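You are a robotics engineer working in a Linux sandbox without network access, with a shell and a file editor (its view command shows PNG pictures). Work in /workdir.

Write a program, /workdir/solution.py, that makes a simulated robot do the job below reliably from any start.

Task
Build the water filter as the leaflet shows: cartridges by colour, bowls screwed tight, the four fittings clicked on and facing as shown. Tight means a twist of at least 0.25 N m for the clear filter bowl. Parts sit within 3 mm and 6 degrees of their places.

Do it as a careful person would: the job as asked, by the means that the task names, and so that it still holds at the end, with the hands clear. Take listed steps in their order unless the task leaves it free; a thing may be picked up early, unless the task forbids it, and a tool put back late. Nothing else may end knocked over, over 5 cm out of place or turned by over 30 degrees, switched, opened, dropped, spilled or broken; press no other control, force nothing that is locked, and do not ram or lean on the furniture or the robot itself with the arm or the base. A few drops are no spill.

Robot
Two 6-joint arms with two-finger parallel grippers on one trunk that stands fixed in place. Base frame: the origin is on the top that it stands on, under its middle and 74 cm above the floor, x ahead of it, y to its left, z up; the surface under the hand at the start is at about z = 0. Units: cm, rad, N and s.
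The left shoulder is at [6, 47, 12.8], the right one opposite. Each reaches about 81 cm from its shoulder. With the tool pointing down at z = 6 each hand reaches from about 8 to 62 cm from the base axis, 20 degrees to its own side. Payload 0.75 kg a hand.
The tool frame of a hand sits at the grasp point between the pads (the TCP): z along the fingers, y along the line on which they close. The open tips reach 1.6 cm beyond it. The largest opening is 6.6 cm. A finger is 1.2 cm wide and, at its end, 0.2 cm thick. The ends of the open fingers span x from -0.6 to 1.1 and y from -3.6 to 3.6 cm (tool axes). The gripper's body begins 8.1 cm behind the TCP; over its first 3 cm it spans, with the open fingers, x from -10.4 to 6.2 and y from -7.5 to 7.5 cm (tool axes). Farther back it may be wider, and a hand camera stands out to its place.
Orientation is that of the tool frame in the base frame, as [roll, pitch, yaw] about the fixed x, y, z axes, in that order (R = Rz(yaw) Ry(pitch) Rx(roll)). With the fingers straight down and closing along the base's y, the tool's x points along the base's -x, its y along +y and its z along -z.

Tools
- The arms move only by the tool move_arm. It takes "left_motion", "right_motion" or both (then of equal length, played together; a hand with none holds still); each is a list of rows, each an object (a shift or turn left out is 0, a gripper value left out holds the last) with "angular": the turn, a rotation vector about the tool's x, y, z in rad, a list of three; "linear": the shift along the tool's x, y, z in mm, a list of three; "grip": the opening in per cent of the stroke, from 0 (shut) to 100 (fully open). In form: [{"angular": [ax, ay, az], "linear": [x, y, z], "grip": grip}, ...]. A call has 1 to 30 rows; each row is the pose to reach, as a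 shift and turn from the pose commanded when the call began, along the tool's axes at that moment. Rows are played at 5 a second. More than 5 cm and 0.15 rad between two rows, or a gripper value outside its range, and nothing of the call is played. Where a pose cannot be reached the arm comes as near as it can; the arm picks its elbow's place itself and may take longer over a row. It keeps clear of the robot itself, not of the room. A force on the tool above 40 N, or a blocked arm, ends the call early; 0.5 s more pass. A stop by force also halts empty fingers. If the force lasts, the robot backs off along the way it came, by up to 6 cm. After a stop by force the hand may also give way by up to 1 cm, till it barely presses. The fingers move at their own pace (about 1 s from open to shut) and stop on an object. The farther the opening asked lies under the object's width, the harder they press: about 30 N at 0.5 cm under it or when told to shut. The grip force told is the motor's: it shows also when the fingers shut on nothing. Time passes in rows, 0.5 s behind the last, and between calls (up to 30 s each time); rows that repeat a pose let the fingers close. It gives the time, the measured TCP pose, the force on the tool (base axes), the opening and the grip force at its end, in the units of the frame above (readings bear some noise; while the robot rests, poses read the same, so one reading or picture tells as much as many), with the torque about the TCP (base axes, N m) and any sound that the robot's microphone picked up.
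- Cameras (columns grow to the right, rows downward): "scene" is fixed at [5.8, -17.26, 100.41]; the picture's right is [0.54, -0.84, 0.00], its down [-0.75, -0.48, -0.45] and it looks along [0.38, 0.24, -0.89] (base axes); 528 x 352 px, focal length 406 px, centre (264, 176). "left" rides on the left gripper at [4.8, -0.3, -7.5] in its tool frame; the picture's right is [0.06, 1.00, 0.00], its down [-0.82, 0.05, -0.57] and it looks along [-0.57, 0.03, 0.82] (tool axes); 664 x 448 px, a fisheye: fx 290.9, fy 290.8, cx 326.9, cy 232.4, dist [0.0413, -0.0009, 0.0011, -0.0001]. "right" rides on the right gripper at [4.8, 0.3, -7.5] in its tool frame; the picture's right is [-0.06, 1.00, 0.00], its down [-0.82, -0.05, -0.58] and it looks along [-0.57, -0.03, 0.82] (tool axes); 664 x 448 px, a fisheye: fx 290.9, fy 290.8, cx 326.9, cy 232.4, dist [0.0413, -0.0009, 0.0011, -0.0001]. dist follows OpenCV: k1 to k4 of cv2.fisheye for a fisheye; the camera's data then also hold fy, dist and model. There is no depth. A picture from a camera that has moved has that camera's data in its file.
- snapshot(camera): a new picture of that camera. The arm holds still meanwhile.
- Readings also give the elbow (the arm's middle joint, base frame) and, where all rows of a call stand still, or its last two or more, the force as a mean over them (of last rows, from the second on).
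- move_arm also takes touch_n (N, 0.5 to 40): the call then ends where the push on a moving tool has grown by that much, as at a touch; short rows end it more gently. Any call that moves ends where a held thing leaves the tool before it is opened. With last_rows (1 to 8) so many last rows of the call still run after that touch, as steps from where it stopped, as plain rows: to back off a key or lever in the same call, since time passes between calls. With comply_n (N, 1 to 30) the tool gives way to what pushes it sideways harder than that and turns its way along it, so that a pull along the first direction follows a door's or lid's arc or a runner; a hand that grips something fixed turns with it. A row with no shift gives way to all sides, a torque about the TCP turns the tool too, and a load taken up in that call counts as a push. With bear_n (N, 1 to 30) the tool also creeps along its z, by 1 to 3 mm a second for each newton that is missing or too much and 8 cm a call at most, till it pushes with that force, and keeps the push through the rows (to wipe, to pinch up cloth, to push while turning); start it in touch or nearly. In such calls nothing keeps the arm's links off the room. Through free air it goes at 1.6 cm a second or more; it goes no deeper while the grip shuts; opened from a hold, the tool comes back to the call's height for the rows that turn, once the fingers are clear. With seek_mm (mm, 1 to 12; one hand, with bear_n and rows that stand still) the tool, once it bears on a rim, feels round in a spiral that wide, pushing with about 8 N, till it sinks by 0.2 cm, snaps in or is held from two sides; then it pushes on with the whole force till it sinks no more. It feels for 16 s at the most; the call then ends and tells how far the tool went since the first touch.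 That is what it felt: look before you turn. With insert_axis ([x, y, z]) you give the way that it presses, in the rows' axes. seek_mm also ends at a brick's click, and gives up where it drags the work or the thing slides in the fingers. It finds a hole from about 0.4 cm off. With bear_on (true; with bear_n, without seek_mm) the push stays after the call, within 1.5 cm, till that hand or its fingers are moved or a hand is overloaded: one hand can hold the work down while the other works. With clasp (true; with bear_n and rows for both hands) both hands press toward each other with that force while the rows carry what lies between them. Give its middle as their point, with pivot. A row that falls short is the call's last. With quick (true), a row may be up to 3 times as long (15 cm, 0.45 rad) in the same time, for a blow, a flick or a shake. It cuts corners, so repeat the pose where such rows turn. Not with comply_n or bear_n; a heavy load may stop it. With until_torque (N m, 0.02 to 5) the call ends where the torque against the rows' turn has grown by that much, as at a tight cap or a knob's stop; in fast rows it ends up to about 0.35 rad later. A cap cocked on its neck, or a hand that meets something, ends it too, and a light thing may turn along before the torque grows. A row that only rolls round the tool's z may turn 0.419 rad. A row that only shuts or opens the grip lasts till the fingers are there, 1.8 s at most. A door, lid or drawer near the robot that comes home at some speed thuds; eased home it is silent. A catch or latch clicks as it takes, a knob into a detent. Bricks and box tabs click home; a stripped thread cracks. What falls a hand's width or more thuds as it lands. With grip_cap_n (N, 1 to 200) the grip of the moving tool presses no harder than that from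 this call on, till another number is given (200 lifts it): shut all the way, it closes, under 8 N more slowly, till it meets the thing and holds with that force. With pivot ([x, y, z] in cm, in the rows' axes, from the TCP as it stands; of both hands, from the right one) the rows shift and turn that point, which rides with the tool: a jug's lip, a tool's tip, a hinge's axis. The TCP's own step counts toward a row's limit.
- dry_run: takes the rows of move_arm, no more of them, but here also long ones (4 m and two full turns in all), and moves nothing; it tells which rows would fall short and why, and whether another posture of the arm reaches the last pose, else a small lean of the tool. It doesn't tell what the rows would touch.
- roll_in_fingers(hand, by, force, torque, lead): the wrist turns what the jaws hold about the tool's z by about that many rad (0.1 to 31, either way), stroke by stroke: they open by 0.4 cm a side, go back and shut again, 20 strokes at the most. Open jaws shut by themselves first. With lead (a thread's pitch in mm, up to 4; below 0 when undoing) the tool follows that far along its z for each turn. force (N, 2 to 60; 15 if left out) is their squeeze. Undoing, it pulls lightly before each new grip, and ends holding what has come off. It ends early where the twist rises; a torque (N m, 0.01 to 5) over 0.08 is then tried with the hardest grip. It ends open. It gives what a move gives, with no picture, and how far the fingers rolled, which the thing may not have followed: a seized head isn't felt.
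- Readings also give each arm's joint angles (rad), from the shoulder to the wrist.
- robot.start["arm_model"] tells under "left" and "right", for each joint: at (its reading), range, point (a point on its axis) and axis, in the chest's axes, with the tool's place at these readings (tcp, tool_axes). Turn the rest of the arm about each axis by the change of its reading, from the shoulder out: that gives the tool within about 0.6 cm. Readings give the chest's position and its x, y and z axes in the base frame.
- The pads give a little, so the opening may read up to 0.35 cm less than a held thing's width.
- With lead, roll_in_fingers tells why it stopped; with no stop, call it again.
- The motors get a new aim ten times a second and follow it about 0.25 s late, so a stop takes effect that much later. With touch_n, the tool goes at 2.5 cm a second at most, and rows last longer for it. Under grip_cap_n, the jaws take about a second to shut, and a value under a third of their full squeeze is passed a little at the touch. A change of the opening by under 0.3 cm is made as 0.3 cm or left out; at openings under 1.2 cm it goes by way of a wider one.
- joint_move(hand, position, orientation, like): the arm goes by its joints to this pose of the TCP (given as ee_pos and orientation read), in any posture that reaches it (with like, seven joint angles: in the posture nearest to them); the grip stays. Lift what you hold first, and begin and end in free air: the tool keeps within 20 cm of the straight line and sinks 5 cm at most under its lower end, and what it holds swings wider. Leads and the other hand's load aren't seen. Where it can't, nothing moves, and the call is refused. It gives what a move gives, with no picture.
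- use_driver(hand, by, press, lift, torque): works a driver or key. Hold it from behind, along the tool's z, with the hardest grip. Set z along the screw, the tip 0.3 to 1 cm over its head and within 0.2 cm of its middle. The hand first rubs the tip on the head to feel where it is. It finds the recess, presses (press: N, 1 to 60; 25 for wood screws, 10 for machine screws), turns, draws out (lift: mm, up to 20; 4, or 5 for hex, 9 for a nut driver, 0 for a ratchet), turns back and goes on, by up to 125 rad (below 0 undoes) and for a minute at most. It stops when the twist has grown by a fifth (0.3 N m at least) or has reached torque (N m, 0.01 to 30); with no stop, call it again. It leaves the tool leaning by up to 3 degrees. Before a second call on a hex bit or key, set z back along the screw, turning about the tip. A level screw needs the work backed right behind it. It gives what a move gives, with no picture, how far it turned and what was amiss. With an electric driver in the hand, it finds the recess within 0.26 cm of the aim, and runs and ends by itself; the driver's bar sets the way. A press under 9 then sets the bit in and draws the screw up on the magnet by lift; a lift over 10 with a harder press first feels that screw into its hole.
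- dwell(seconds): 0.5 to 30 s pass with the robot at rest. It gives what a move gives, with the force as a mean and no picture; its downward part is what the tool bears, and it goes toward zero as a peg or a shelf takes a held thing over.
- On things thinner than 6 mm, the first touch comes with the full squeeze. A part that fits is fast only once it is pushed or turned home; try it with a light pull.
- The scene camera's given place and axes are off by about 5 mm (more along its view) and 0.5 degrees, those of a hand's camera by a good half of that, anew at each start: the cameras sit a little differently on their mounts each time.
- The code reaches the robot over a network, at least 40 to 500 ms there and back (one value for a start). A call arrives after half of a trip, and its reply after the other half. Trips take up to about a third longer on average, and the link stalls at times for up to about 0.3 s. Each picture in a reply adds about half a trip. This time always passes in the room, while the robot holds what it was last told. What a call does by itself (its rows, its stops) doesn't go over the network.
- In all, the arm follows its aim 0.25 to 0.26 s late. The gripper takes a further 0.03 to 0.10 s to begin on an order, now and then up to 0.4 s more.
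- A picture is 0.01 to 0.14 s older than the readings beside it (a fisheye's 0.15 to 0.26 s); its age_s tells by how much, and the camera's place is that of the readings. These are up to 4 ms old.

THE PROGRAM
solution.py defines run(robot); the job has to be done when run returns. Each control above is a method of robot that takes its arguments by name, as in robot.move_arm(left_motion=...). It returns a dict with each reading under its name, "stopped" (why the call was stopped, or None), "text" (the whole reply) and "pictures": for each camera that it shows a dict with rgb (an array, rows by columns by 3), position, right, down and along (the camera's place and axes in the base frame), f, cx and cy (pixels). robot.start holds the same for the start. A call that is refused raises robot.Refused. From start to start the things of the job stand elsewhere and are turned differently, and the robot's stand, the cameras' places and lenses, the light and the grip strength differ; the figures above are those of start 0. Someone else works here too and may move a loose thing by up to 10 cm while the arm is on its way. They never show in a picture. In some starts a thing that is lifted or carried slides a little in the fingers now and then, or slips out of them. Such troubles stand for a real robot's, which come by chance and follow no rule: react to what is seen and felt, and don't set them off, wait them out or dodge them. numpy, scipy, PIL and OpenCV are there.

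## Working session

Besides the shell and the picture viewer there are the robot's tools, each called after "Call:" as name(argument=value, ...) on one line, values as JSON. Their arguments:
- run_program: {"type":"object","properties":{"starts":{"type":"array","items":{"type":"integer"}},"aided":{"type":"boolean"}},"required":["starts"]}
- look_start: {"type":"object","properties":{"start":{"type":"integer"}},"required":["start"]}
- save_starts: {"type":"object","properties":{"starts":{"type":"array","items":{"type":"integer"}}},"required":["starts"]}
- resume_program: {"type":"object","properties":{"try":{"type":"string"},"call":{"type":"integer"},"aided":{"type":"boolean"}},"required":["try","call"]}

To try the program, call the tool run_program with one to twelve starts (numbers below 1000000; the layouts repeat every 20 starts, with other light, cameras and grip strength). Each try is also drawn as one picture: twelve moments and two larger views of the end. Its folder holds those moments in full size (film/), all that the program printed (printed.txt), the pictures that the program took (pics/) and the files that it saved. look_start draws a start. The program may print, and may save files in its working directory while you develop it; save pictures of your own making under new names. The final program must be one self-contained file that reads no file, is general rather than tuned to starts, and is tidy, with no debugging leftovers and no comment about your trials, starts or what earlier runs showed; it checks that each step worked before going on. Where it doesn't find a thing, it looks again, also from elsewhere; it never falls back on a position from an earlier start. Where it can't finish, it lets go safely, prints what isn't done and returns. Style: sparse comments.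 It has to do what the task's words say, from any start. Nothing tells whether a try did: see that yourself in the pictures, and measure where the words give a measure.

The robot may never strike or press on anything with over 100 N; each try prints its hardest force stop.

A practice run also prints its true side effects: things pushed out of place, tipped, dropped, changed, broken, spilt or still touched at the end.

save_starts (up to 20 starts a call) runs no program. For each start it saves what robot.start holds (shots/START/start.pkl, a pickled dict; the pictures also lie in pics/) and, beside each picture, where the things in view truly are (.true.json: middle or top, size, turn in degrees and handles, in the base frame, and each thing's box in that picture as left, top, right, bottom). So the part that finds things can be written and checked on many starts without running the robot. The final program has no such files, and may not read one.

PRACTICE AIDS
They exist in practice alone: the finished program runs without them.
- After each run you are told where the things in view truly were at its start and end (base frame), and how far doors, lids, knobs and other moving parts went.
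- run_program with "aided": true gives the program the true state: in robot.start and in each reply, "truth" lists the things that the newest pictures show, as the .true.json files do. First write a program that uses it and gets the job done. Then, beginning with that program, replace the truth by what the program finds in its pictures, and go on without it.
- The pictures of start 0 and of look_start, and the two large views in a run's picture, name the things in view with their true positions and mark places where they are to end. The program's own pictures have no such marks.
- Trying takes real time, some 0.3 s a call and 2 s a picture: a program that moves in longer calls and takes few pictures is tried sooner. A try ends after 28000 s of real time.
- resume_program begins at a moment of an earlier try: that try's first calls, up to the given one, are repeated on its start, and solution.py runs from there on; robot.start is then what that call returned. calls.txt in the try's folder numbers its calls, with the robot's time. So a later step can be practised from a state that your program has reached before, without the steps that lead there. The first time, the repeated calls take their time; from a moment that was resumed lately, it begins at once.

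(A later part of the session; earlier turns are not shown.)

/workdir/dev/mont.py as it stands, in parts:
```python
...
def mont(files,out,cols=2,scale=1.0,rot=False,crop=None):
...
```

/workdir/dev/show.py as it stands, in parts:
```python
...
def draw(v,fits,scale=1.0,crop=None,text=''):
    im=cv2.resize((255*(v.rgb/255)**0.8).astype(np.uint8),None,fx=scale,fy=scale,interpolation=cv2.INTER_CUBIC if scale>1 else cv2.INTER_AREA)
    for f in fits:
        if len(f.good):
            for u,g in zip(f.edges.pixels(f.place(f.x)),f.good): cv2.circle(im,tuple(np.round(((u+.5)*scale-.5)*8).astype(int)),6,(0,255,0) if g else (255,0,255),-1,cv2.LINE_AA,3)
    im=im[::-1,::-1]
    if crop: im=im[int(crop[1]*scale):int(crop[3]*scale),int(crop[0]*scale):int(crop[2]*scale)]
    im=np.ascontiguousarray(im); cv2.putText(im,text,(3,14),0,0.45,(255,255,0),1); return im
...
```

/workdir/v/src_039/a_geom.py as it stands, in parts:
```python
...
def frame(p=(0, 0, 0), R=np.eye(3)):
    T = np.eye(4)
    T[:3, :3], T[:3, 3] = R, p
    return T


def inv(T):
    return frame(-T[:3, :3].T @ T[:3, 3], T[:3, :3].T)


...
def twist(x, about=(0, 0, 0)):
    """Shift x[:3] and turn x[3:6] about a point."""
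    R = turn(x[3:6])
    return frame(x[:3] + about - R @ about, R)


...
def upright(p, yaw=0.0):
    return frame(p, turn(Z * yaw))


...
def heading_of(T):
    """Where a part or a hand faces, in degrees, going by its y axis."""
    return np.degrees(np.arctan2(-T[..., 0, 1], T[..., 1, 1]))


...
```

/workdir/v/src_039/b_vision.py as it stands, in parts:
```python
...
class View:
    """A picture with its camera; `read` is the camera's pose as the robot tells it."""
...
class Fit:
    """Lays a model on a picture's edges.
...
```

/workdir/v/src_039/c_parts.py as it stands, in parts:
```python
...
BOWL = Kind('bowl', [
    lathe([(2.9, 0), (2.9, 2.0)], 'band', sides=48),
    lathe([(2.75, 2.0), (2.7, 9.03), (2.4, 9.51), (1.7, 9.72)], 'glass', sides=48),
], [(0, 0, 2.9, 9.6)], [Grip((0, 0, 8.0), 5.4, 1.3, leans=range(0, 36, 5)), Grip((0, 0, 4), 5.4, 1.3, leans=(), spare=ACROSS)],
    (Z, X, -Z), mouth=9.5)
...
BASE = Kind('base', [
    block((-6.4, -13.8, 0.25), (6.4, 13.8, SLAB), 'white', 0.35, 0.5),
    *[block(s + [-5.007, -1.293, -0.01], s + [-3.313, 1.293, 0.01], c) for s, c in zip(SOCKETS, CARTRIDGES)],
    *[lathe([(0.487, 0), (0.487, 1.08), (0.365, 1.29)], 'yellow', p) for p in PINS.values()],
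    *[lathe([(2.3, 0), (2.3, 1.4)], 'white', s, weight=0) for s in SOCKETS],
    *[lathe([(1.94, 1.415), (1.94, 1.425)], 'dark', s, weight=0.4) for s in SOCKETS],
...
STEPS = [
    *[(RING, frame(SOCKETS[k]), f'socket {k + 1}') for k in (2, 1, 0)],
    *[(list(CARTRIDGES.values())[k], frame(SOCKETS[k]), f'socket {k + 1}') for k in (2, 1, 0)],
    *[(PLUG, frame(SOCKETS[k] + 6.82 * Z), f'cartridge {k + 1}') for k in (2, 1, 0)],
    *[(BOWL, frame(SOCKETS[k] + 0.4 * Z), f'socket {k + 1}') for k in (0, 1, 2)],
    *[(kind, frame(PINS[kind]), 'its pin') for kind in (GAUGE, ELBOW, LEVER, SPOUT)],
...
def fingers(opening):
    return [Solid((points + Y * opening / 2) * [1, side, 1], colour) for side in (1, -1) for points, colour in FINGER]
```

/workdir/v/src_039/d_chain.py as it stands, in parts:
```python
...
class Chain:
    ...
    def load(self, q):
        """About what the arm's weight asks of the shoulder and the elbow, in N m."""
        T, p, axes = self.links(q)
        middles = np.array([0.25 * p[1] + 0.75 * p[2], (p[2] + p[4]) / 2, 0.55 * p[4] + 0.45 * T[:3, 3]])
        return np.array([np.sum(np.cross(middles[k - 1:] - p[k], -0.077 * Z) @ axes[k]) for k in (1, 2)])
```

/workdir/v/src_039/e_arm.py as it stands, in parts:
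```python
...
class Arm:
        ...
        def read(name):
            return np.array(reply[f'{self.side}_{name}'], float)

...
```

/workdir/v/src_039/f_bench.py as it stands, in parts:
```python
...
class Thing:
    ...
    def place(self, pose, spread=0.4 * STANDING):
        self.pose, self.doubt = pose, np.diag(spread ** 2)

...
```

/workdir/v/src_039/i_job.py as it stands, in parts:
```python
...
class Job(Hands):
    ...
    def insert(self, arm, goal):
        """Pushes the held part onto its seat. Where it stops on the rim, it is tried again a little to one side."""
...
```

View /workdir/v/a.png

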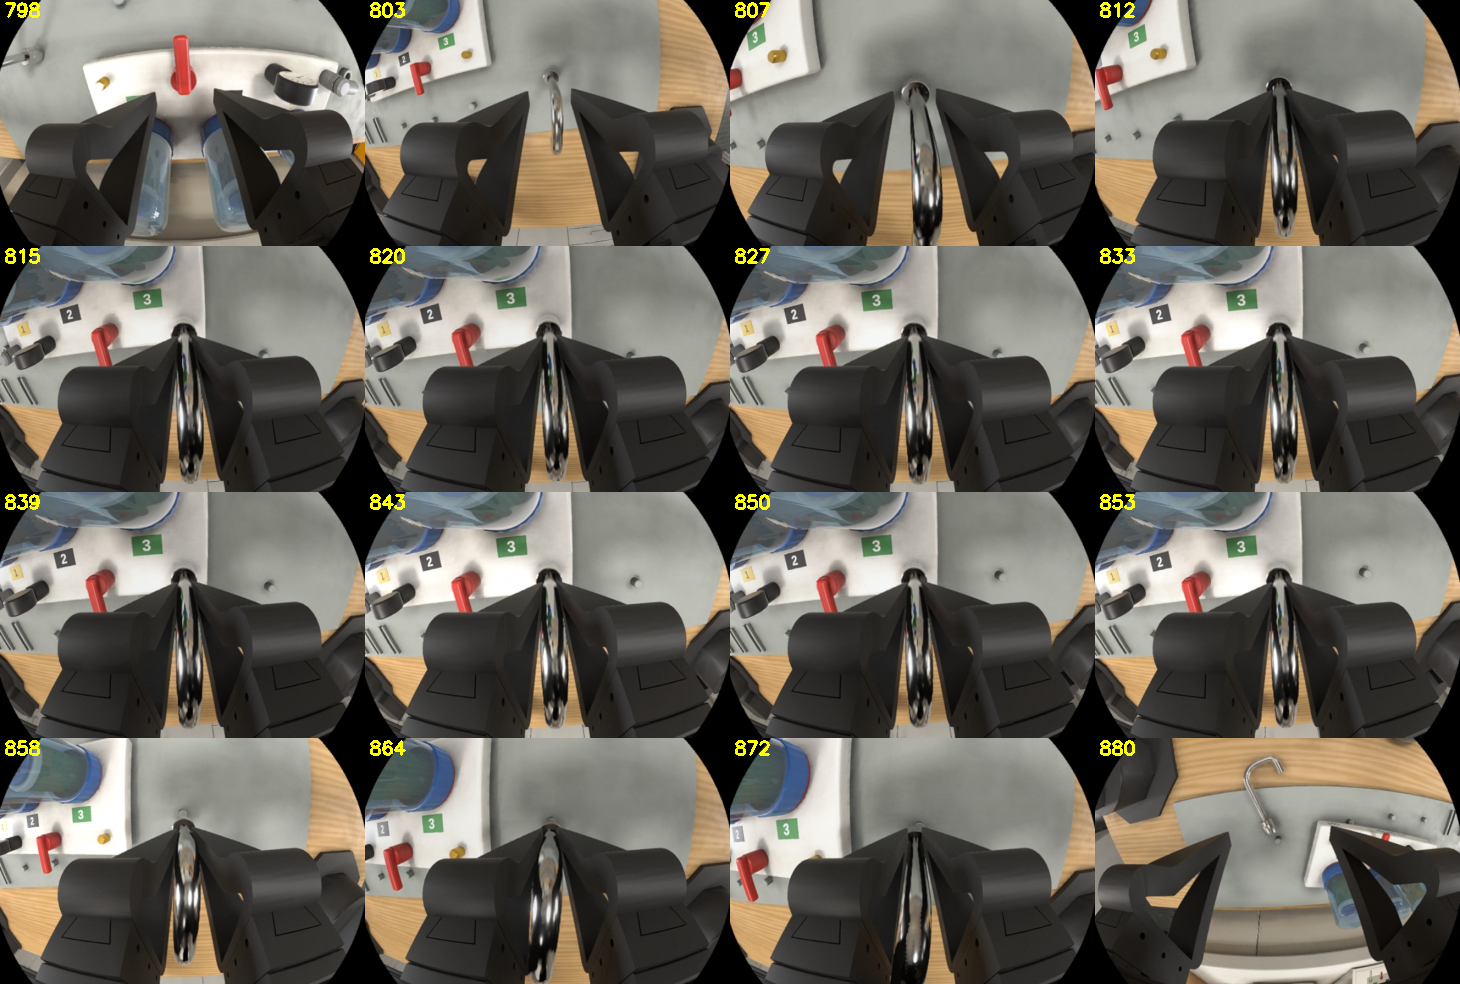

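```bash
cd /workdir; python3 - <<'E'
import json,glob,numpy as np
np.set_printoptions(precision=2,suppress=True)
def show(run,ns):
    for n in ns:
        f=glob.glob(f'runs/{run}/pics/{n:03d}_*.json')[0]; j=json.load(open(f))
        print(n,np.array(j['position']),np.array(j['along']),np.array(j['right']))
show('039_start29',[803,807,812,815,820,827,833,839,843,850,853,858,864,872])
for r in (28,27):
    fs=sorted(glob.glob(f'runs/039_start{r}/pics/*_right.json')); ns=[int(f.split('/')[-1][:3]) for f in fs][-13:]
    print(r); show(f'039_start{r}',ns)
E
cat dev/which.py dev/x_some.py dev/xl.py dev/full.py | cut -c1-260
```

```text
803 [ 24.75 -20.72  23.27] [-0.39  0.05 -0.92] [-0.06 -1.   -0.03]
807 [ 24.72 -20.94  14.13] [-0.4   0.05 -0.92] [-0.04 -1.   -0.04]
812 [ 24.69 -21.16  16.2 ] [-0.4   0.06 -0.91] [-0.04 -1.   -0.05]
815 [ 30.26 -10.94  18.47] [-0.48  0.03 -0.87] [-0.01 -1.   -0.02]
820 [ 30.17 -10.9   17.68] [-0.49  0.02 -0.87] [-0.01 -1.   -0.02]
827 [ 29.85 -10.92  17.38] [-0.49  0.02 -0.87] [-0.01 -1.   -0.02]
833 [ 29.38 -11.01  17.38] [-0.49  0.04 -0.87] [-0.03 -1.   -0.02]
839 [ 28.59 -11.07  17.43] [-0.49  0.04 -0.87] [-0.05 -1.   -0.02]
843 [ 28.16 -11.23  17.49] [-0.48  0.06 -0.87] [-0.08 -1.   -0.02]
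850 [ 27.73 -11.42  17.51] [-0.49  0.06 -0.87] [-0.09 -1.   -0.02]
853 [ 27.3  -11.57  17.54] [-0.48  0.07 -0.87] [-0.11 -0.99 -0.02]
858 [ 24.22 -21.4   19.58] [-0.39  0.06 -0.92] [-0.05 -1.   -0.05]
864 [ 24.73 -21.23  16.42] [-0.39  0.08 -0.92] [-0.05 -1.   -0.07]
872 [ 24.91 -21.04  14.58] [-0.39  0.08 -0.92] [-0.04 -1.   -0.07]
28
746 [26.77 -9.31 17.76] [ 0.53  0.03 -0.85] [0.03 1.   0.05]
752 [26.85 -9.23 17.47] [ 0.53  0.02 -0.85] [0.03 1.   0.05]
757 [ 28.94 -27.08  22.9 ] [-0.46  0.07 -0.89] [-0.04 -1.   -0.06]
761 [ 29.03 -27.27  13.97] [-0.45  0.09 -0.89] [-0.09 -0.99 -0.05]
766 [ 29.05 -27.2   15.9 ] [-0.45  0.08 -0.89] [-0.07 -1.   -0.06]
769 [ 34.68 -16.85  18.15] [-0.55  0.06 -0.83] [-0.04 -1.   -0.04]
773 [ 34.58 -16.99  17.18] [-0.55  0.06 -0.83] [-0.04 -1.   -0.04]
777 [ 34.63 -16.96  16.22] [-0.55  0.06 -0.83] [-0.05 -1.   -0.04]
779 [ 34.66 -16.93  15.92] [-0.54  0.07 -0.84] [-0.05 -1.   -0.05]
782 [ 34.69 -16.8   25.56] [-0.54  0.07 -0.84] [-0.03 -1.   -0.06]
784 [ 34.58 -17.06  25.58] [-0.55  0.08 -0.83] [-0.07 -1.   -0.05]
786 [ 34.56 -17.14  16.34] [-0.54  0.09 -0.84] [-0.09 -0.99 -0.05]
794 [ 34.55 -16.85  25.64] [-0.55  0.06 -0.84] [-0.03 -1.   -0.06]
27
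727 [26.54 -7.41 17.21] [ 0.59 -0.07 -0.8 ] [ 0.07  1.   -0.03]
733 [26.66 -7.43 16.92] [ 0.59 -0.07 -0.8 ] [ 0.07  1.   -0.03]
738 [ 29.2  -25.36  23.29] [-0.39  0.03 -0.92] [-0.09 -1.    0.01]
742 [ 29.08 -25.58  14.12] [-0.4   0.04 -0.92] [-0.1 -1.   0. ]
747 [ 29.14 -25.83  16.31] [-0.39  0.05 -0.92] [-0.1  -0.99 -0.01]
750 [ 34.59 -15.26  18.55] [-0.48  0.01 -0.88] [-0.07 -1.    0.03]
753 [ 34.56 -15.34  17.65] [-0.48  0.01 -0.88] [-0.07 -1.    0.02]
755 [ 34.59 -15.32  16.66] [-0.48  0.01 -0.87] [-0.07 -1.    0.02]
757 [ 34.58 -15.35  16.23] [-0.48  0.02 -0.88] [-0.07 -1.    0.02]
761 [ 34.65 -15.59  25.94] [-0.48  0.03 -0.88] [-0.08 -1.    0.02]
763 [ 34.55 -15.76  25.84] [-0.47  0.06 -0.88] [-0.17 -0.99  0.02]
765 [ 34.39 -15.7   16.6 ] [-0.47  0.05 -0.88] [-0.15 -0.99  0.02]
773 [ 34.66 -15.47  25.83] [-0.48  0.02 -0.88] [-0.08 -1.    0.02]
STARTS={(35.52, 22.18, 23.16): 0, (32.36, 14.5, 25.48): 1, (29.41, 19.79, 31.1): 2, (36.05, 21.3, 23.15): 3, (33.98, 24.48, 23.16): 4, (32.5, 14.27, 28.31): 5, (33.89, 24.56, 23.15): 6, (32.37, 14.53, 23.08): 7, (32.86, 13.22, 23.08): 8, (35.24, 22.58, 23.22):
def which(robot):
    p=np.array(robot.start['left_ee_pos']); return min(STARTS.items(),key=lambda kv:norm(p-kv[0]))[1]
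_run=run
def run(robot):
    n=which(robot); keep=SOME[n]
    STEPS[:]=[STEPS[k] for k in keep]
    global ONLY; ONLY=list(KIT)
    _run(robot)
def mine(word,T): return min(truths(word),key=lambda t:norm(np.array(t[1][:2])-T[:2,3]),default=None)
def nearest(job,kind): return min((t for t in job.things if t.kind is kind and t.seat is None),key=lambda t:norm(t.pose[:2,3]-job.base()[:2,3]))
def brief(a):
    if isinstance(a,Arm): return a.side
    if isinstance(a,Thing): return a.kind.name+brief(a.pose)
    if isinstance(a,Kind): return a.name
    if isinstance(a,Take): return f'<{a.cost:.1f} {a.arm.side} g{GRIPS.index(a.grip) if a.grip in GRIPS else ""} lean {180-tilt_of(a.on):.0f} side {heading_of(a.on):.0f} lift {a.lift:.2f} to h{heading_of(a.goal@a.on):.0f} l{180-tilt_of(a.goal@a.on):.0f} goal {
    if isinstance(a,np.ndarray): return f'{a[:3,3]}t{tilt_of(a):.0f}h{heading_of(a):.0f}' if a.shape==(4,4) else str(a)
    if isinstance(a,(list,tuple)): return '('+' '.join(brief(x) for x in a[:6])+')'
    if isinstance(a,float): return f'{a:.2f}'
    return 'view' if isinstance(a,View) else 'fn' if callable(a) else str(a)
def traced(cls,name,loud=False):
    f=getattr(cls,name)
    def g(self,*a,**k):
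        try: r=f(self,*a,**k)
        except Exception as e:
            if not getattr(e,'told',0): e.told=1; log(f'!! {SPY.n} {name}: {type(e).__name__} {e}')
            raise
        (say if loud else log)(f'{SPY.n} {name}',brief(a),'->',brief(r)); return r
    setattr(cls,name,g)
for _n in 'insert set_down push_home touch screw sweep stroke pick align release plan refind inspect push_ring offset find_base calibrate travel free_hands advance'.split(): traced(Job,_n)
traced(Arm,'press'); traced(Arm,'settle')
_jfit=Job.fit
def jfit(self,kind,seat,*a):
    mark(self,f'{SPY.n:04d}'); log('=====',kind.name,seat[:3,3]); return _jfit(self,kind,seat,*a)
Job.fit=jfit
_watch=Job.watch
def watch(self,arm,*a,**k):
    try: return _watch(self,arm,*a,**k)
    finally:
        if arm.held:
            T=arm.hand()@arm.hold; log('   held',brief(T),'hold',arm.hold[:3,3],'lean',round(180-tilt_of(arm.hold),1),'truth',mine(arm.held.kind.name.split()[-1],T))
Job.watch=watch
_review=Job.review
def review(self,arm,thing,seat):
    _review(self,arm,thing,seat); off=inv(self.base()@seat)@thing.pose
    log(f'{SPY.n} REVIEW',thing.kind.name,off[:3,3],f'tilt {tilt_of(off):.1f} yaw {heading_of(off):.1f}','truth',mine(thing.kind.name.split()[-1],thing.pose),'base',self.x[-3:]*[1,1,57.3],truths('base'))
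Job.review=review
_place=Job.place
def place(self,arm,goal):
    log(f'{SPY.n} PLACE',brief(arm.held),arm.side,brief(goal)); return _place(self,arm,goal)
Job.place=place
_ident=Job.identify
def identify(self,views,thing,S):
    log('   sightings',[(o,round(f.share,2),int(f.count),brief(f.pose)) for f,o in S]); r=_ident(self,views,thing,S); log('   IDENT',r and (round(r.share,2),int(r.count),brief(r.pose))); return r
Job.identify=identify
ONLY=None
def run(robot):
    job=begin(robot); t0=time.time()
    try:
        if not RESUME: job.prepare()
        bad=[]
        for kind,seat,place in job.to_do():
            if ONLY and kind not in ONLY: continue
            if kind is PLUG and any(k in CARTRIDGES.values() and abs(y-seat[1,3])<1 for k,y in bad): continue
            try: job.fit(kind,seat)
            except Trouble as e:
                say('SKIP',SPY.n,kind.name,place,e); bad.append((kind,seat[1,3]))
                job.free_hands()
                for arm in job.arms: job.park(arm)
                job.things=[t for t in job.things if not t.lost]
                SPY.snapshot(camera='scene'); log('TRUTH',truths())
    except Trouble as e: say('Stopped:',e)
    except Exception: say(traceback.format_exc()[-900:])
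    mark(job,'end')
    if ONLY: job.to_do=lambda: []
    job.finish(); SPY.snapshot(camera='scene'); log('TRUTH',truths()); say('calls',SPY.n,'pics',SPY.snaps,'real',round(time.time()-t0))
```

```bash
cd /workdir; python3 - <<'E'
import cv2,numpy as np,glob
def g(r,n):
    im=cv2.imread(glob.glob(f'runs/039_start{r}/pics/{n:03d}_*.png')[0])[40:260,200:460]; im=cv2.resize(im,None,fx=1.45,fy=1.45,interpolation=cv2.INTER_CUBIC); cv2.putText(im,f'{r}:{n}',(4,16),0,0.6,(0,255,255),2); return im
cv2.imwrite('v/a.png',np.vstack([np.hstack([g(29,n) for n in (807,812,815,820)]),np.hstack([g(27,n) for n in (742,747,750,753)]),np.hstack([g(29,n) for n in (827,833,853,872)])]))
E
sed -n 745,800p runs/039_start29/calls.txt | tr '\n' ';'
```

```text
745 1388.7 s move_arm;746 1392.7 s move_arm;747 1392.8 s snapshot;748 1394.0 s joint_move;749 1394.8 s joint_move;750 1399.0 s move_arm;751 1399.1 s snapshot;752 1400.3 s joint_move;753 1401.2 s joint_move;754 1402.8 s move_arm;755 1404.8 s move_arm;756 1404.9 s snapshot;757 1408.0 s move_arm;758 1412.1 s move_arm;759 1412.2 s snapshot;760 1413.4 s joint_move;761 1414.3 s joint_move;762 1415.1 s joint_move;763 1416.0 s joint_move;764 1416.1 s snapshot;765 1417.3 s joint_move;766 1418.2 s joint_move;767 1419.0 s joint_move;768 1419.8 s joint_move;769 1421.8 s move_arm;770 1423.5 s move_arm;771 1423.6 s snapshot;772 1425.0 s joint_move;773 1425.8 s joint_move;774 1426.6 s joint_move;775 1427.5 s joint_move;776 1428.4 s joint_move;777 1428.5 s snapshot;778 1430.1 s joint_move;779 1431.0 s joint_move;780 1431.8 s joint_move;781 1432.7 s joint_move;782 1433.5 s joint_move;783 1433.6 s snapshot;784 1435.2 s joint_move;785 1436.0 s joint_move;786 1436.8 s joint_move;787 1437.0 s snapshot;788 1438.4 s joint_move;789 1439.2 s joint_move;790 1440.1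 s joint_move;791 1440.9 s joint_move;792 1441.8 s joint_move;793 1441.9 s snapshot;794 1443.5 s joint_move;795 1444.3 s joint_move;796 1444.4 s snapshot;797 1446.1 s joint_move;798 1446.9 s joint_move;799 1449.5 s move_arm;800 1453.2 s move_arm;
```

View /workdir/v/a.png

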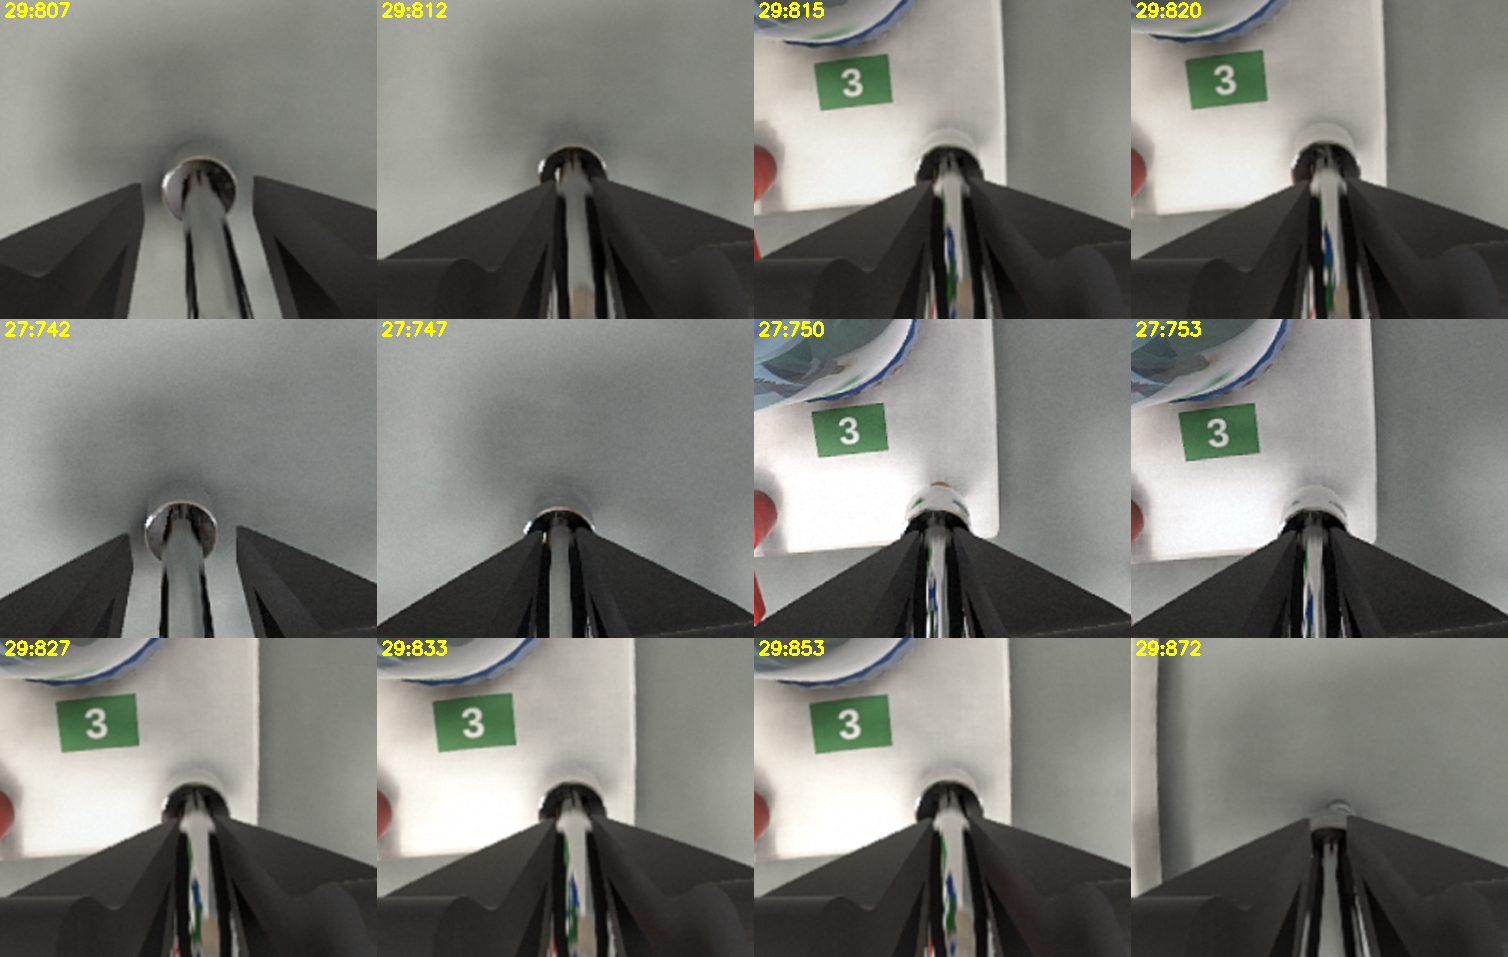

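```bash
cd /workdir; cat src/b_vision.py; sed -n 1,40p dev/fallen.py | cut -c1-220
```

```text
class Solid:
    """A convex piece of one colour."""

    def __init__(self, points, colour=None, weight=1.0):
        hull = ConvexHull(points)
        self.colour, self.weight = colour, weight
        self.points = hull.points[hull.vertices]
        self.centre = (self.points.min(0) + self.points.max(0)) / 2
        self.radius = np.linalg.norm(self.points - self.centre, axis=1).max()
        self.planes, face = np.unique(hull.equations.round(6), axis=0, return_inverse=True)
        face = face.ravel()
        f, k = np.nonzero(face[:, None] < face[hull.neighbors])
        self.faces = np.c_[face[f], face[hull.neighbors[f, k]]]
        self.a = hull.points[hull.simplices[f, (k + 1) % 3]]
        self.b = hull.points[hull.simplices[f, (k + 2) % 3]]

    def outline(self, eye, step):
        """Points on the silhouette, `step` radians apart, with their outward normals."""
        front = self.planes[:, :3] @ eye + self.planes[:, 3] > 0
        rim = front[self.faces[:, 0]] != front[self.faces[:, 1]]
        a, b = self.a[rim], self.b[rim]
        n = np.cross(a - eye, b - eye)
        span = np.arctan2(np.linalg.norm(n, axis=1), np.sum((a - eye) * (b - eye), axis=1))
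        n = unit(n) * np.sign(n @ (eye - self.centre))[:, None]
        run = np.cumsum(span)
        at = np.arange(step / 2, span.sum(), max(step, span.sum() / 160))
        i = np.searchsorted(run, at)
        return b[i] + (a[i] - b[i]) * ((run[i] - at) / span[i])[:, None], n[i]

    def hit(self, eye, rays):
        """Distance along each ray at which it enters the piece."""
        depth = np.full(len(rays), np.inf)
        to = self.centre - eye
        near = np.nonzero(to @ to - np.maximum(rays @ to, 0) ** 2 < self.radius ** 2)[0]
        slope = rays[near] @ self.planes[:, :3].T + 1e-12
        t = -(self.planes[:, :3] @ eye + self.planes[:, 3]) / slope
        enter = np.where(slope < 0, t, 0).max(1)
        through = enter < np.where(slope > 0, t, np.inf).min(1)
        depth[near[through]] = enter[through]
        return depth


def lathe(profile, colour=None, at=(0, 0, 0), axis=Z, weight=1.0, sides=32):
    """A convex solid of revolution from (radius, height) pairs."""
    u = unit(np.cross(axis, X if abs(axis[0]) < 0.9 else Y))
    a = np.arange(sides)[:, None] * 2 * np.pi / sides
    circle = np.cos(a) * u + np.sin(a) * np.cross(axis, u)
    return Solid(np.vstack([circle * r + axis * h + at for r, h in profile]), colour, weight)


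def block(low, high, colour=None, bevel=0.0, weight=1.0):
    """A box; a bevel rounds its edges."""
    signs = np.array([[x, y, z] for x in (-1, 1) for y in (-1, 1) for z in (-1, 1)])
    middle, half = np.add(low, high) / 2, np.subtract(high, low) / 2 - bevel
    ball = unit(np.array([[x, y, z] for x in (0, 1) for y in (0, 1) for z in (0, 1)][1:], float))
    return Solid(np.vstack([middle + s * (half + bevel * ball) for s in signs]), colour, weight)


class Tube:
    """A round bar along a path."""

    def __init__(self, path, radius, colour, weight=1.0):
        run = np.r_[0, np.cumsum(np.linalg.norm(np.diff(path, axis=0), axis=1))]
        at = np.arange(0, run[-1], radius / 2)
        self.path = np.array([np.interp(at, run, c) for c in np.transpose(path)]).T
        self.along = unit(np.gradient(self.path, axis=0))
        self.radius, self.colour, self.weight = radius, colour, weight
        self.points = np.vstack([self.path[::4] + side * radius * axis for axis in (X, Y, Z) for side in (1, -1)])

    def outline(self, eye, step):
        run = np.cumsum(np.linalg.norm(np.gradient(unit(self.path - eye), axis=0), axis=1))
        i = np.unique(np.searchsorted(run, np.arange(0, run[-1], step)))
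        path = self.path[i]
        across = unit(np.cross(self.along[i], path - eye))
        back = self.radius * (eye - path) / np.sum((eye - path) ** 2, axis=1, keepdims=True)
        n = unit(np.vstack([back + across, back - across]))
        return np.vstack([path, path]) + self.radius * n, n

    def hit(self, eye, rays):
        to = self.path - eye
        ahead = rays @ to.T
        inside = self.radius ** 2 - np.sum(to ** 2, axis=1) + ahead ** 2
        return np.where((inside > 0) & (ahead > 0), ahead - np.sqrt(np.abs(inside)), np.inf).min(1)


COLOURS = {
    'red': (lambda r, g, b: r - np.maximum(g, b), 0.5),
    'blue': (lambda r, g, b: b - r, 0.45),
    'band': (lambda r, g, b: b - r, 0.2),
    'yellow': (lambda r, g, b: (r + g) / 2 - b, 0.35),
    'green': (lambda r, g, b: g - r, 0.25),
    'dark': (lambda r, g, b: -np.maximum(np.maximum(r, g), b), None),
    'mirror': (lambda r, g, b: -g, None),
    'white': (lambda r, g, b: 1.5 * np.minimum(np.minimum(r, g), b), None),
    'glass': (lambda r, g, b: 2 * (b - r), None),
    'grey': (lambda r, g, b: 5 * (r + b - 2 * g), None),
    'chrome': (lambda r, g, b: g, None),
}
FAINT = {'glass': 1.5, 'grey': 1.0, 'mirror': 1.0, 'chrome': 2.5}  # for these, any contrast counts as an edge


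def gradient(picture, blur):
    picture = cv2.GaussianBlur(picture, (0, 0), blur)
    return np.dstack([cv2.Sobel(picture, cv2.CV_32F, *d) for d in ((1, 0), (0, 1))])


def busy(light):
    """Where a picture is full of highlights, as it is on chrome."""
    share = np.clip(2.5 * np.linalg.norm(gradient(light, 0.8), axis=2) - 0.25, 0, 1)
    for step, size in ((cv2.MORPH_CLOSE, 5), (cv2.MORPH_OPEN, 7), (cv2.MORPH_ERODE, 3)):
        share = cv2.morphologyEx(share, step, cv2.getStructuringElement(cv2.MORPH_ELLIPSE, (size, size)))
    return share


def sample(picture, uv):
    uv = uv.astype(np.float32)
    return cv2.remap(picture, uv[..., 0], uv[..., 1], cv2.INTER_LINEAR, borderMode=cv2.BORDER_REPLICATE)


class View:
    """A picture with its camera; `read` is the camera's pose as the robot tells it."""

    def __init__(self, picture):
        self.rgb = np.asarray(picture['rgb'], np.float32)
        self.size = np.array(self.rgb.shape[1::-1])
        axes = np.array([picture[k] for k in ('right', 'down', 'along')], float).T
        self.read = frame(picture['position'], Rotation.from_matrix(axes).as_matrix())
        self.f = np.array([picture['f'], picture.get('fy', picture['f'])])
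        self.c = np.array([picture['cx'], picture['cy']]) - 0.5
        self.dist = picture.get('dist')
        self.fisheye = picture.get('model') == 'fisheye'
        self.slopes, self.busy = {}, busy(self.shade('chrome'))

    def bend(self, angle):
        if not self.fisheye:
            return np.tan(np.minimum(angle, 1.5))
        return angle * np.polyval(np.r_[self.dist[::-1], 1], angle ** 2)

    def pixel(self, P):
        off = np.hypot(P[..., 0], P[..., 1]) + 1e-12
        return P[..., :2] * (self.bend(np.arctan2(off, P[..., 2])) / off)[..., None] * self.f + self.c

    def ray(self, uv):
        xy = (np.asarray(uv, float) - self.c) / self.f
        table = np.linspace(0, 1.5, 600)
        angle = np.interp(np.linalg.norm(xy, axis=-1), self.bend(table), table)[..., None]
        return np.concatenate([unit(xy) * np.sin(angle), np.cos(angle)], axis=-1)

    def inside(self, uv, margin=4):
        ok = np.all((uv > margin) & (uv < self.size - 1 - margin), axis=-1)
        return ok & (np.linalg.norm(uv - self.c, axis=-1) < self.size[0] / 2 - 8) if self.fisheye else ok

    def shade(self, colour, rgb=None):
        """How much each pixel is of a colour."""
        rgb = np.log((self.rgb if rgb is None else rgb) + 12)
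        return COLOURS[colour][0](rgb[..., 0], rgb[..., 1], rgb[..., 2])

    def slope(self, colour):
        """The blurred gradient of a colour."""
        if colour not in self.slopes:
            shade, least = 0.4 * self.busy if colour == 'chrome' else self.shade(colour), COLOURS[colour][1]
            self.slopes[colour] = gradient(np.clip(shade, 0.3 * least, 1.5 * least) if least else shade, 1.8)
        return self.slopes[colour]


def first_hit(scene, rays):
    """For rays of the camera: the depth and colour of the first piece of the scene they meet."""
    depth, colour = np.full(len(rays), np.inf), np.full(len(rays), '', object)
    for pieces, T in scene:
        eye, local = inv(T)[:3, 3], rays @ T[:3, :3]
        for piece in pieces:
            d = piece.hit(eye, local)
            nearer = d < depth
            depth[nearer], colour[nearer] = d[nearer], piece.colour
    return depth, colour


class Edges:
    """The visible outline of a model at pose T in the camera's frame."""

    def __init__(self, view, pieces, T, others=(), spacing=3.0):
        self.view = view
        eye = inv(T)[:3, 3]
        found = [(*p.outline(eye, spacing / view.f[0]), i) for i, p in enumerate(pieces) if p.colour and p.weight]
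        P, N = np.vstack([f[0] for f in found]), np.vstack([f[1] for f in found])
        index = np.concatenate([np.full(len(f[0]), f[2]) for f in found])
        colour = np.array([p.colour for p in pieces], object)[index]
        Pc, Nc = carry(T, P), N @ T[:3, :3].T
        uv, depth = view.pixel(Pc), np.linalg.norm(Pc, axis=1)
        scene = [(pieces, T), *others]
        _, colour_in = first_hit(scene, unit(unit(Pc) - 2 * Nc / view.f[0]))
        depth_on, _ = first_hit(scene, unit(unit(Pc) + 0.3 * Nc / view.f[0]))
        depth_out, colour_out = first_hit(scene, unit(unit(Pc) + 3 * Nc / view.f[0]))
        seen = view.inside(uv) & (colour_in == colour) & (colour_out != colour) & (depth_on > depth - 0.05)
        seen &= (depth_out > depth) | (np.not_equal(colour_out, None) & (depth_out > depth - 0.5))
        seen &= (colour != 'glass') | (colour_out != 'band')
        along = view.pixel(Pc + 0.01 * unit(np.cross(Pc, Nc))) - uv
        normal = unit(along[:, ::-1] * [1, -1])
        normal *= np.sign(np.sum(normal * (view.pixel(Pc + 0.01 * Nc) - uv), axis=1))[:, None]
        self.P, self.uv, self.normal = P[seen], uv[seen], normal[seen]
        self.colour, self.index = colour[seen], index[seen]
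        self.weight = np.array([p.weight for p in pieces])[self.index]

    def response(self, uv, reach):
        """Strength of an edge of the right kind at whole pixels along each normal."""
        steps = np.arange(-reach - 2, reach + 3)
        line = uv[:, None] + steps[:, None] * self.normal[:, None]
        side = self.normal[:, None, ::-1] * [1, -1]
        rgb = sum(sample(self.view.rgb, line + k * side) for k in (-1, 0, 1)) / 3
        change = np.linalg.norm(rgb[:, 2:] - rgb[:, :-2], axis=2)
        score = np.zeros((len(uv), 2 * reach + 1))
        for colour in set(self.colour):
            mine = self.colour == colour
            shade, least = self.view.shade(colour, rgb[mine]), COLOURS[colour][1]
            score[mine] = shade[:, :-4] - shade[:, 4:]
            if colour == 'grey':
                change[mine] = 0.6 * change[mine] + 70 * np.maximum(shade[:, :-2] - shade[:, 2:], 0)
            if colour in FAINT:
                light = np.log(rgb[mine] + 12)
                contrast = FAINT[colour] * np.abs(light[:, :-4] - light[:, 4:]).max(2)
                score[mine] = contrast + np.maximum(score[mine], 0)
            if colour == 'chrome':
                outside = sample(self.view.busy, line[mine, 4:] + 2 * self.normal[mine, None])
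                score[mine] = np.minimum(contrast, 0.6) * (1 - 0.85 * outside)
            if least:
                score[mine] *= np.clip(2 * shade[:, :-4] / least - 1, 0, 1) * np.clip(1.5 - shade[:, 4:] / np.maximum(shade[:, :-4], 0.01), 0.5, 1)
        return np.clip(score, 0, 0.6) * self.view.inside(line[:, 2:-2], 2), change

    def search(self, reach):
        """Looks along each normal for the edge; keeps its pixel and how sure it is."""
        score, change = self.response(self.uv, reach)
        left, mid, right = change[:, :-2], change[:, 1:-1], change[:, 2:]
        offset = np.arange(-reach, reach + 1)
        peak = score * (mid >= left) * (mid > right) * np.clip(mid / 12, 0, 1) * (mid / (mid.max(1, keepdims=True) + 1e-6)) ** 0.3
        i, k = np.arange(len(score)), np.argmax(peak * np.exp(-0.5 * (offset / reach) ** 2), axis=1)
        fine = 0.5 * (left[i, k] - right[i, k]) / np.minimum(left[i, k] - 2 * mid[i, k] + right[i, k], -1e-6)
        self.found = self.uv + (offset[k] + np.clip(fine, -0.5, 0.5))[:, None] * self.normal
        self.sure = np.clip((peak[i, k] - 0.08) / 0.2, 0, 1)

    def tinted(self):
        """Where a piece that has no hue shows one."""
        hue = np.ptp(np.log(sample(self.view.rgb, (self.uv - 3 * self.normal)[None])[0] + 12), axis=1)
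        return (hue > 0.45) & np.isin(self.colour, ('dark', 'white', 'grey'))

    def pixels(self, T):
        return self.view.pixel(carry(T, self.P))

    def misfit(self, T):
        return np.sum((self.pixels(T) - self.found) * self.normal, axis=1)

    def support(self, uv):
        """For each of many placings of the outline: the share of it that lies on edges."""
        uv, score = uv.astype(np.float32), np.zeros(len(uv))
        for colour in set(self.colour):
            mine = self.colour == colour
            slope = cv2.remap(self.view.slope(colour), uv[:, mine, 0], uv[:, mine, 1], cv2.INTER_NEAREST)
            fall = -np.sum(slope * self.normal[mine], axis=2)
            score += np.clip(2.5 * fall, 0, 1) @ self.weight[mine]
        return score / (self.weight.sum() + 5)


class Fit:
    """Lays a model on a picture's edges.

    place(x) is its pose in the camera's frame, for `size` unknowns x of unit spread;
    others(T) lists what else is in view when it stands at T.
    """

    def __init__(self, view, pieces, place, size, others):
        self.place = place

        def edges(spacing):
            T = place(self.x)
            return Edges(view, pieces, T, others(T), spacing)

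        results = []
        for rough in (True, False):
            self.x, self.cov = np.zeros(size), np.eye(size)
            if rough:
                self.scatter(edges(5.0))
            for reach in (6, 4, 3, 2):
                outline = edges(3.0)
                if len(outline.P) < 10:
                    break
                self.refine(outline, reach)
            good = np.zeros(len(outline.P), bool)
            if len(good) >= 10:
                good = (np.abs(outline.misfit(place(self.x))) < 1.2) & (outline.sure > 0.3) & ~outline.tinted()
            count = good @ outline.weight
            results.append((count / max(outline.weight.sum(), 1), count, self.x, self.cov, outline, good))
            if results[-1][0] > 0.85:
                break
        self.share, self.count, self.x, self.cov, self.edges, self.good = max(results, key=lambda r: r[0] * r[1])

    def slopes(self, measure):
        now = measure(self.place(self.x))
        return now, np.array([measure(self.place(self.x + 1e-3 * d)) - now for d in np.eye(len(self.x))]) / 1e-3

    def scatter(self, edges):
        """Tries many placings along the unknowns that move the outline most."""
        if len(edges.P) < 6:
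            return
        uv, J = self.slopes(edges.pixels)
        ways, size, _ = np.linalg.svd(J.reshape(len(J), -1), full_matrices=False)
        ways = ways[:, size > 0.7 * np.sqrt(len(uv))]
        J, best, random = np.tensordot(ways.T, J, 1), np.zeros((1, ways.shape[1])), np.random.default_rng(0)
        for scale, count in ((1.3, 4000), (0.35, 1500), (0.12, 800)):
            tries = best[random.integers(len(best), size=count)] + scale * random.normal(size=(count, len(J)))
            tries = np.vstack([best, tries])
            score = edges.support(uv + np.tensordot(tries, J, 1)) - 0.004 * np.sum(tries ** 2, axis=1)
            best = tries[np.argsort(-score)[:20]]
        self.x = ways @ best[0]

    def refine(self, edges, reach):
        edges.search(reach)
        r, J = self.slopes(edges.misfit)
        step, least = np.zeros(len(J)), max(0.6, reach / 4)
        for width in np.geomspace(reach, least, 6):
            w = edges.sure * edges.weight / (1 + ((r + step @ J) / width) ** 2) ** 2 / (2 * least) ** 2
            self.cov = np.linalg.inv((J * w) @ J.T + np.eye(len(J)))
            step = -self.cov @ (J @ (w * r) + self.x)
        self.x = self.x + step


def scan(view, camera, pieces, cells, size, others):
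    """The best supported pose in each cell of a level grid, the best first."""
    found = []
    for cell in cells:
        T = inv(camera) @ cell
        if not view.inside(view.pixel(T[:3, 3]), 0):
            continue
        edges = Edges(view, pieces, T, others, spacing=4.0)
        if len(edges.P) < 12:
            continue
        steps = np.linspace(-size / 2, size / 2, int(size * view.f[0] / norm(T[:3, 3]) / 3) + 2)
        shifts = np.array([[x, y, 0] for x in steps for y in steps])
        score = edges.support(view.pixel(carry(T, edges.P) + (shifts @ camera[:3, :3])[:, None]))
        found.append((score.max(), frame(shifts[score.argmax()]) @ cell))
    return sorted(found, key=SCORE, reverse=True)
"""fallen.py [case idx]: offline check of sightings/identify on saved view pairs"""
import sys; sys.path.insert(0,'/workdir/dev')
from show import *
from multiprocessing import Pool
exec(open('/workdir/dev/xl.py').read().split('def traced')[0])
CASES=[('030_start0',259),('030_start0',267),('030_start1',114),('030_start4',60),('030_start4',98),('030_start4',134),('030_start6',64),('030_start7',63),('030_start8',64),('030_start9',73),('030_start9',81),
       ('030_start8',130),('030_start8',140),('030_start8',153),('031_start11',788),('031_start11',800),('031_start11',819),('030_start2',95),('030_start3',97),('030_start5',51),('030_start0',64)]
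def case(c):
    r,n=c; N=[m for m in numbers(r) if m<=n]; job,B=load(r,N[-1]); _,A=load(r,N[-2]); A.arm=getattr(job,A.arm.side)
    thing=next(t for t in job.things if t.lost); T=B.truth; T=T['things'] if isinstance(T,dict) else T
    tr=min(((t['centre'],t.get('yaw'),t.get('tilt')) for t in T if thing.kind.name.split()[-1] in t['name']),key=lambda t:norm(t[0]-thing.middle()),default=None)
    return job,thing,A,B,tr
def home(c,thing):
    j=restore(None,pickle.load(open(sorted(glob.glob(rundir(c[0])+'/ck_0*.pkl'))[0],'rb'))); return min((t.pose for t in j.things if t.kind is thing.kind),key=lambda T:norm((T-thing.pose)[:2,3]))
def show(f,kind): return f'{f.share:.2f}/{f.count:.0f} {carry(f.pose,kind.middle)} t{tilt_of(f.pose):.0f} h{heading_of(f.pose):.0f}'
def work(c):
    job,thing,A,B,tr=case(c); kind=thing.kind; out=[f'{c} {kind.name} truth {tr}']; t0=time.time()
    S=job.sightings(A,thing,[thing.pose,*perches(home(c,thing),0.4,0.18)],A.arm.hand(A.q)[:3,3]); t1=time.time()
    out+=[f'      {o} '+show(f,kind) for f,o in S]
    if S: S2=job.sightings(B,thing,[thing.pose,*perches(home(c,thing),0.4,0.18)],carry(max(S,key=lambda s:s[1]*merit(s[0]))[0].pose,kind.middle)); out+=[f'    B {o} '+show(f,kind) for f,o in S2]; S+=S2
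    fit=S and job.identify([A,B],thing,S); ims=[np.zeros((222,222,3),np.uint8)]
    if fit:
        out.append('   => '+show(fit,kind)); v=fit.edges.view; u=v.size-fit.edges.uv.mean(0); w=110 if kind is SPOUT else 80; x,y=np.clip(u-w,0,v.size-2*w).astype(int)
        ims=[draw(v,[fit],112/w,(x,y,x+2*w,y+2*w),f'{c[0][2:]} {c[1]}')[:222,:222]]
    return '\n'.join(out)+f'   {t1-t0:.0f}s {time.time()-t1:.0f}s',ims
if __name__=='__main__':
    cs=[CASES[int(k)] if k.isdigit() else (k.split(':')[0],int(k.split(':')[1])) for k in sys.argv[1:]] or CASES
    R=Pool(2).map(work,cs,1)
    for r in R: print(r[0])
    mont([im for r in R for im in r[1]],'/workdir/v/a.png',cols=7)
```

```bash
cd /workdir; cat > dev/pic.py <<'E'
"""views from the pictures of a clean run"""
import sys,json,glob; sys.path.insert(0,'/workdir/dev')
from show import *
def picview(run,n):
    f=glob.glob(f'/workdir/runs/{run}/pics/{n:03d}_*.png')[0]; j=json.load(open(f[:-4]+'.json')); j['rgb']=cv2.imread(f)[...,::-1]; return View(j)
def basefit(v,guess,others=lambda T:[],spread=(1.5,1.5,1.5,.08,.08,.08),pieces=None):
    best=None
    for seed in range(8):
        r=np.random.default_rng(seed); g=twist(r.normal(size=6)*spread*0.5*(seed>0))@guess
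        f=Fit(v,pieces or BASE.pieces,lambda x,g=g:twist(x*spread,g[:3,3])@g,6,others)
        if best is None or f.count>best.count: best=f
    return best
E
python3 - <<'E'
import sys; sys.path.insert(0,'/workdir/dev')
from pic import *
ims=[]
for run,b,ns in (('039_start29',(31.4,-1.0),(803,807,812,815,820,827,833)),('039_start27',(36,-5),(738,742,747,750,753,755,757))):
    g=None
    for n in ns:
        v=picview(run,n)
        B=upright((*b,1),0) if g is None else g
        mount=inv(frame((4.8,0.3,-7.5),np.array([[-0.06,1,0],[-0.82,-0.05,-0.58],[-0.57,-0.03,0.82]]).T))
        oth=lambda T:[(fingers(1),mount)]+[(BOWL.pieces,T@s[1]) for s in STEPS if s[0] is BOWL]
        f=basefit(v,inv(v.read)@B,oth); T=f.place(f.x); g=v.read@T
        print(run,n,'f',v.f,f'{f.share:.2f} {f.count:.0f}','cam in base',inv(T)[:3,3],'read',v.read[:3,3],'base',g[:3,3],f'{heading_of(g):.1f}')
        ims.append(draw(v,[f],0.55,None,str(n)))
mont(ims,'/workdir/v/a.png',cols=4)
E
```

```text
039_start29 803 f [290.9 290.8] 0.73 108 cam in base [ -6.77 -21.34  22.44] read [ 24.75 -20.72  23.27] base [30.67  1.36  1.31] 3.4
039_start29 807 f [290.9 290.8] 0.96 68 cam in base [ -6.78 -21.64  13.28] read [ 24.72 -20.94  14.13] base [30.26  1.34  1.33] 3.7
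039_start29 812 f [290.9 290.8] 0.78 84 cam in base [ -6.83 -21.84  15.35] read [ 24.69 -21.16  16.2 ] base [30.41  1.35  1.37] 3.5
039_start29 815 f [290.9 290.8] 0.60 143 cam in base [ -1.11 -11.67  17.51] read [ 30.26 -10.94  18.47] base [31.03  1.05  1.16] 3.3
039_start29 820 f [290.9 290.8] 0.59 143 cam in base [ -1.25 -11.61  16.76] read [ 30.17 -10.9   17.68] base [31.03  1.04  1.13] 3.3
039_start29 827 f [290.9 290.8] 0.58 141 cam in base [ -0.95 -11.47  16.47] read [ 29.85 -10.92  17.38] base [30.64  0.84  1.11] 2.1
039_start29 833 f [290.9 290.8] 0.59 142 cam in base [ -0.91 -11.49  16.48] read [ 29.38 -11.01  17.38] base [30.38  0.79  1.13] 1.0
039_start27 738 f [290.9 290.8] 0.76 110 cam in base [ -5.97 -21.69  22.47] read [ 29.2  -25.36  23.29] base [35.71 -4.17  0.49] -0.3
039_start27 742 f [290.9 290.8] 0.90 70 cam in base [ -6.11 -22.15  13.38] read [ 29.08 -25.58  14.12] base [35.12 -3.59  0.44] 0.5
039_start27 747 f [290.9 290.8] 0.80 86 cam in base [ -6.03 -22.28  15.59] read [ 29.14 -25.83  16.31] base [35.22 -3.74  0.49] 0.3
039_start27 750 f [290.9 290.8] 0.59 130 cam in base [ -0.17 -11.84  17.67] read [ 34.59 -15.26  18.55] base [35.05 -3.9   0.57] -0.0
039_start27 753 f [290.9 290.8] 0.58 126 cam in base [ -0.27 -11.93  16.74] read [ 34.56 -15.34  17.65] base [35.   -3.87  0.59] 0.1
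039_start27 755 f [290.9 290.8] 0.58 127 cam in base [ -0.34 -11.94  15.8 ] read [ 34.59 -15.32  16.66] base [34.95 -3.81  0.54] 0.1
039_start27 757 f [290.9 290.8] 0.61 130 cam in base [ -0.16 -11.97  15.35] read [ 34.58 -15.35  16.23] base [34.93 -3.79  0.57] 0.2
```

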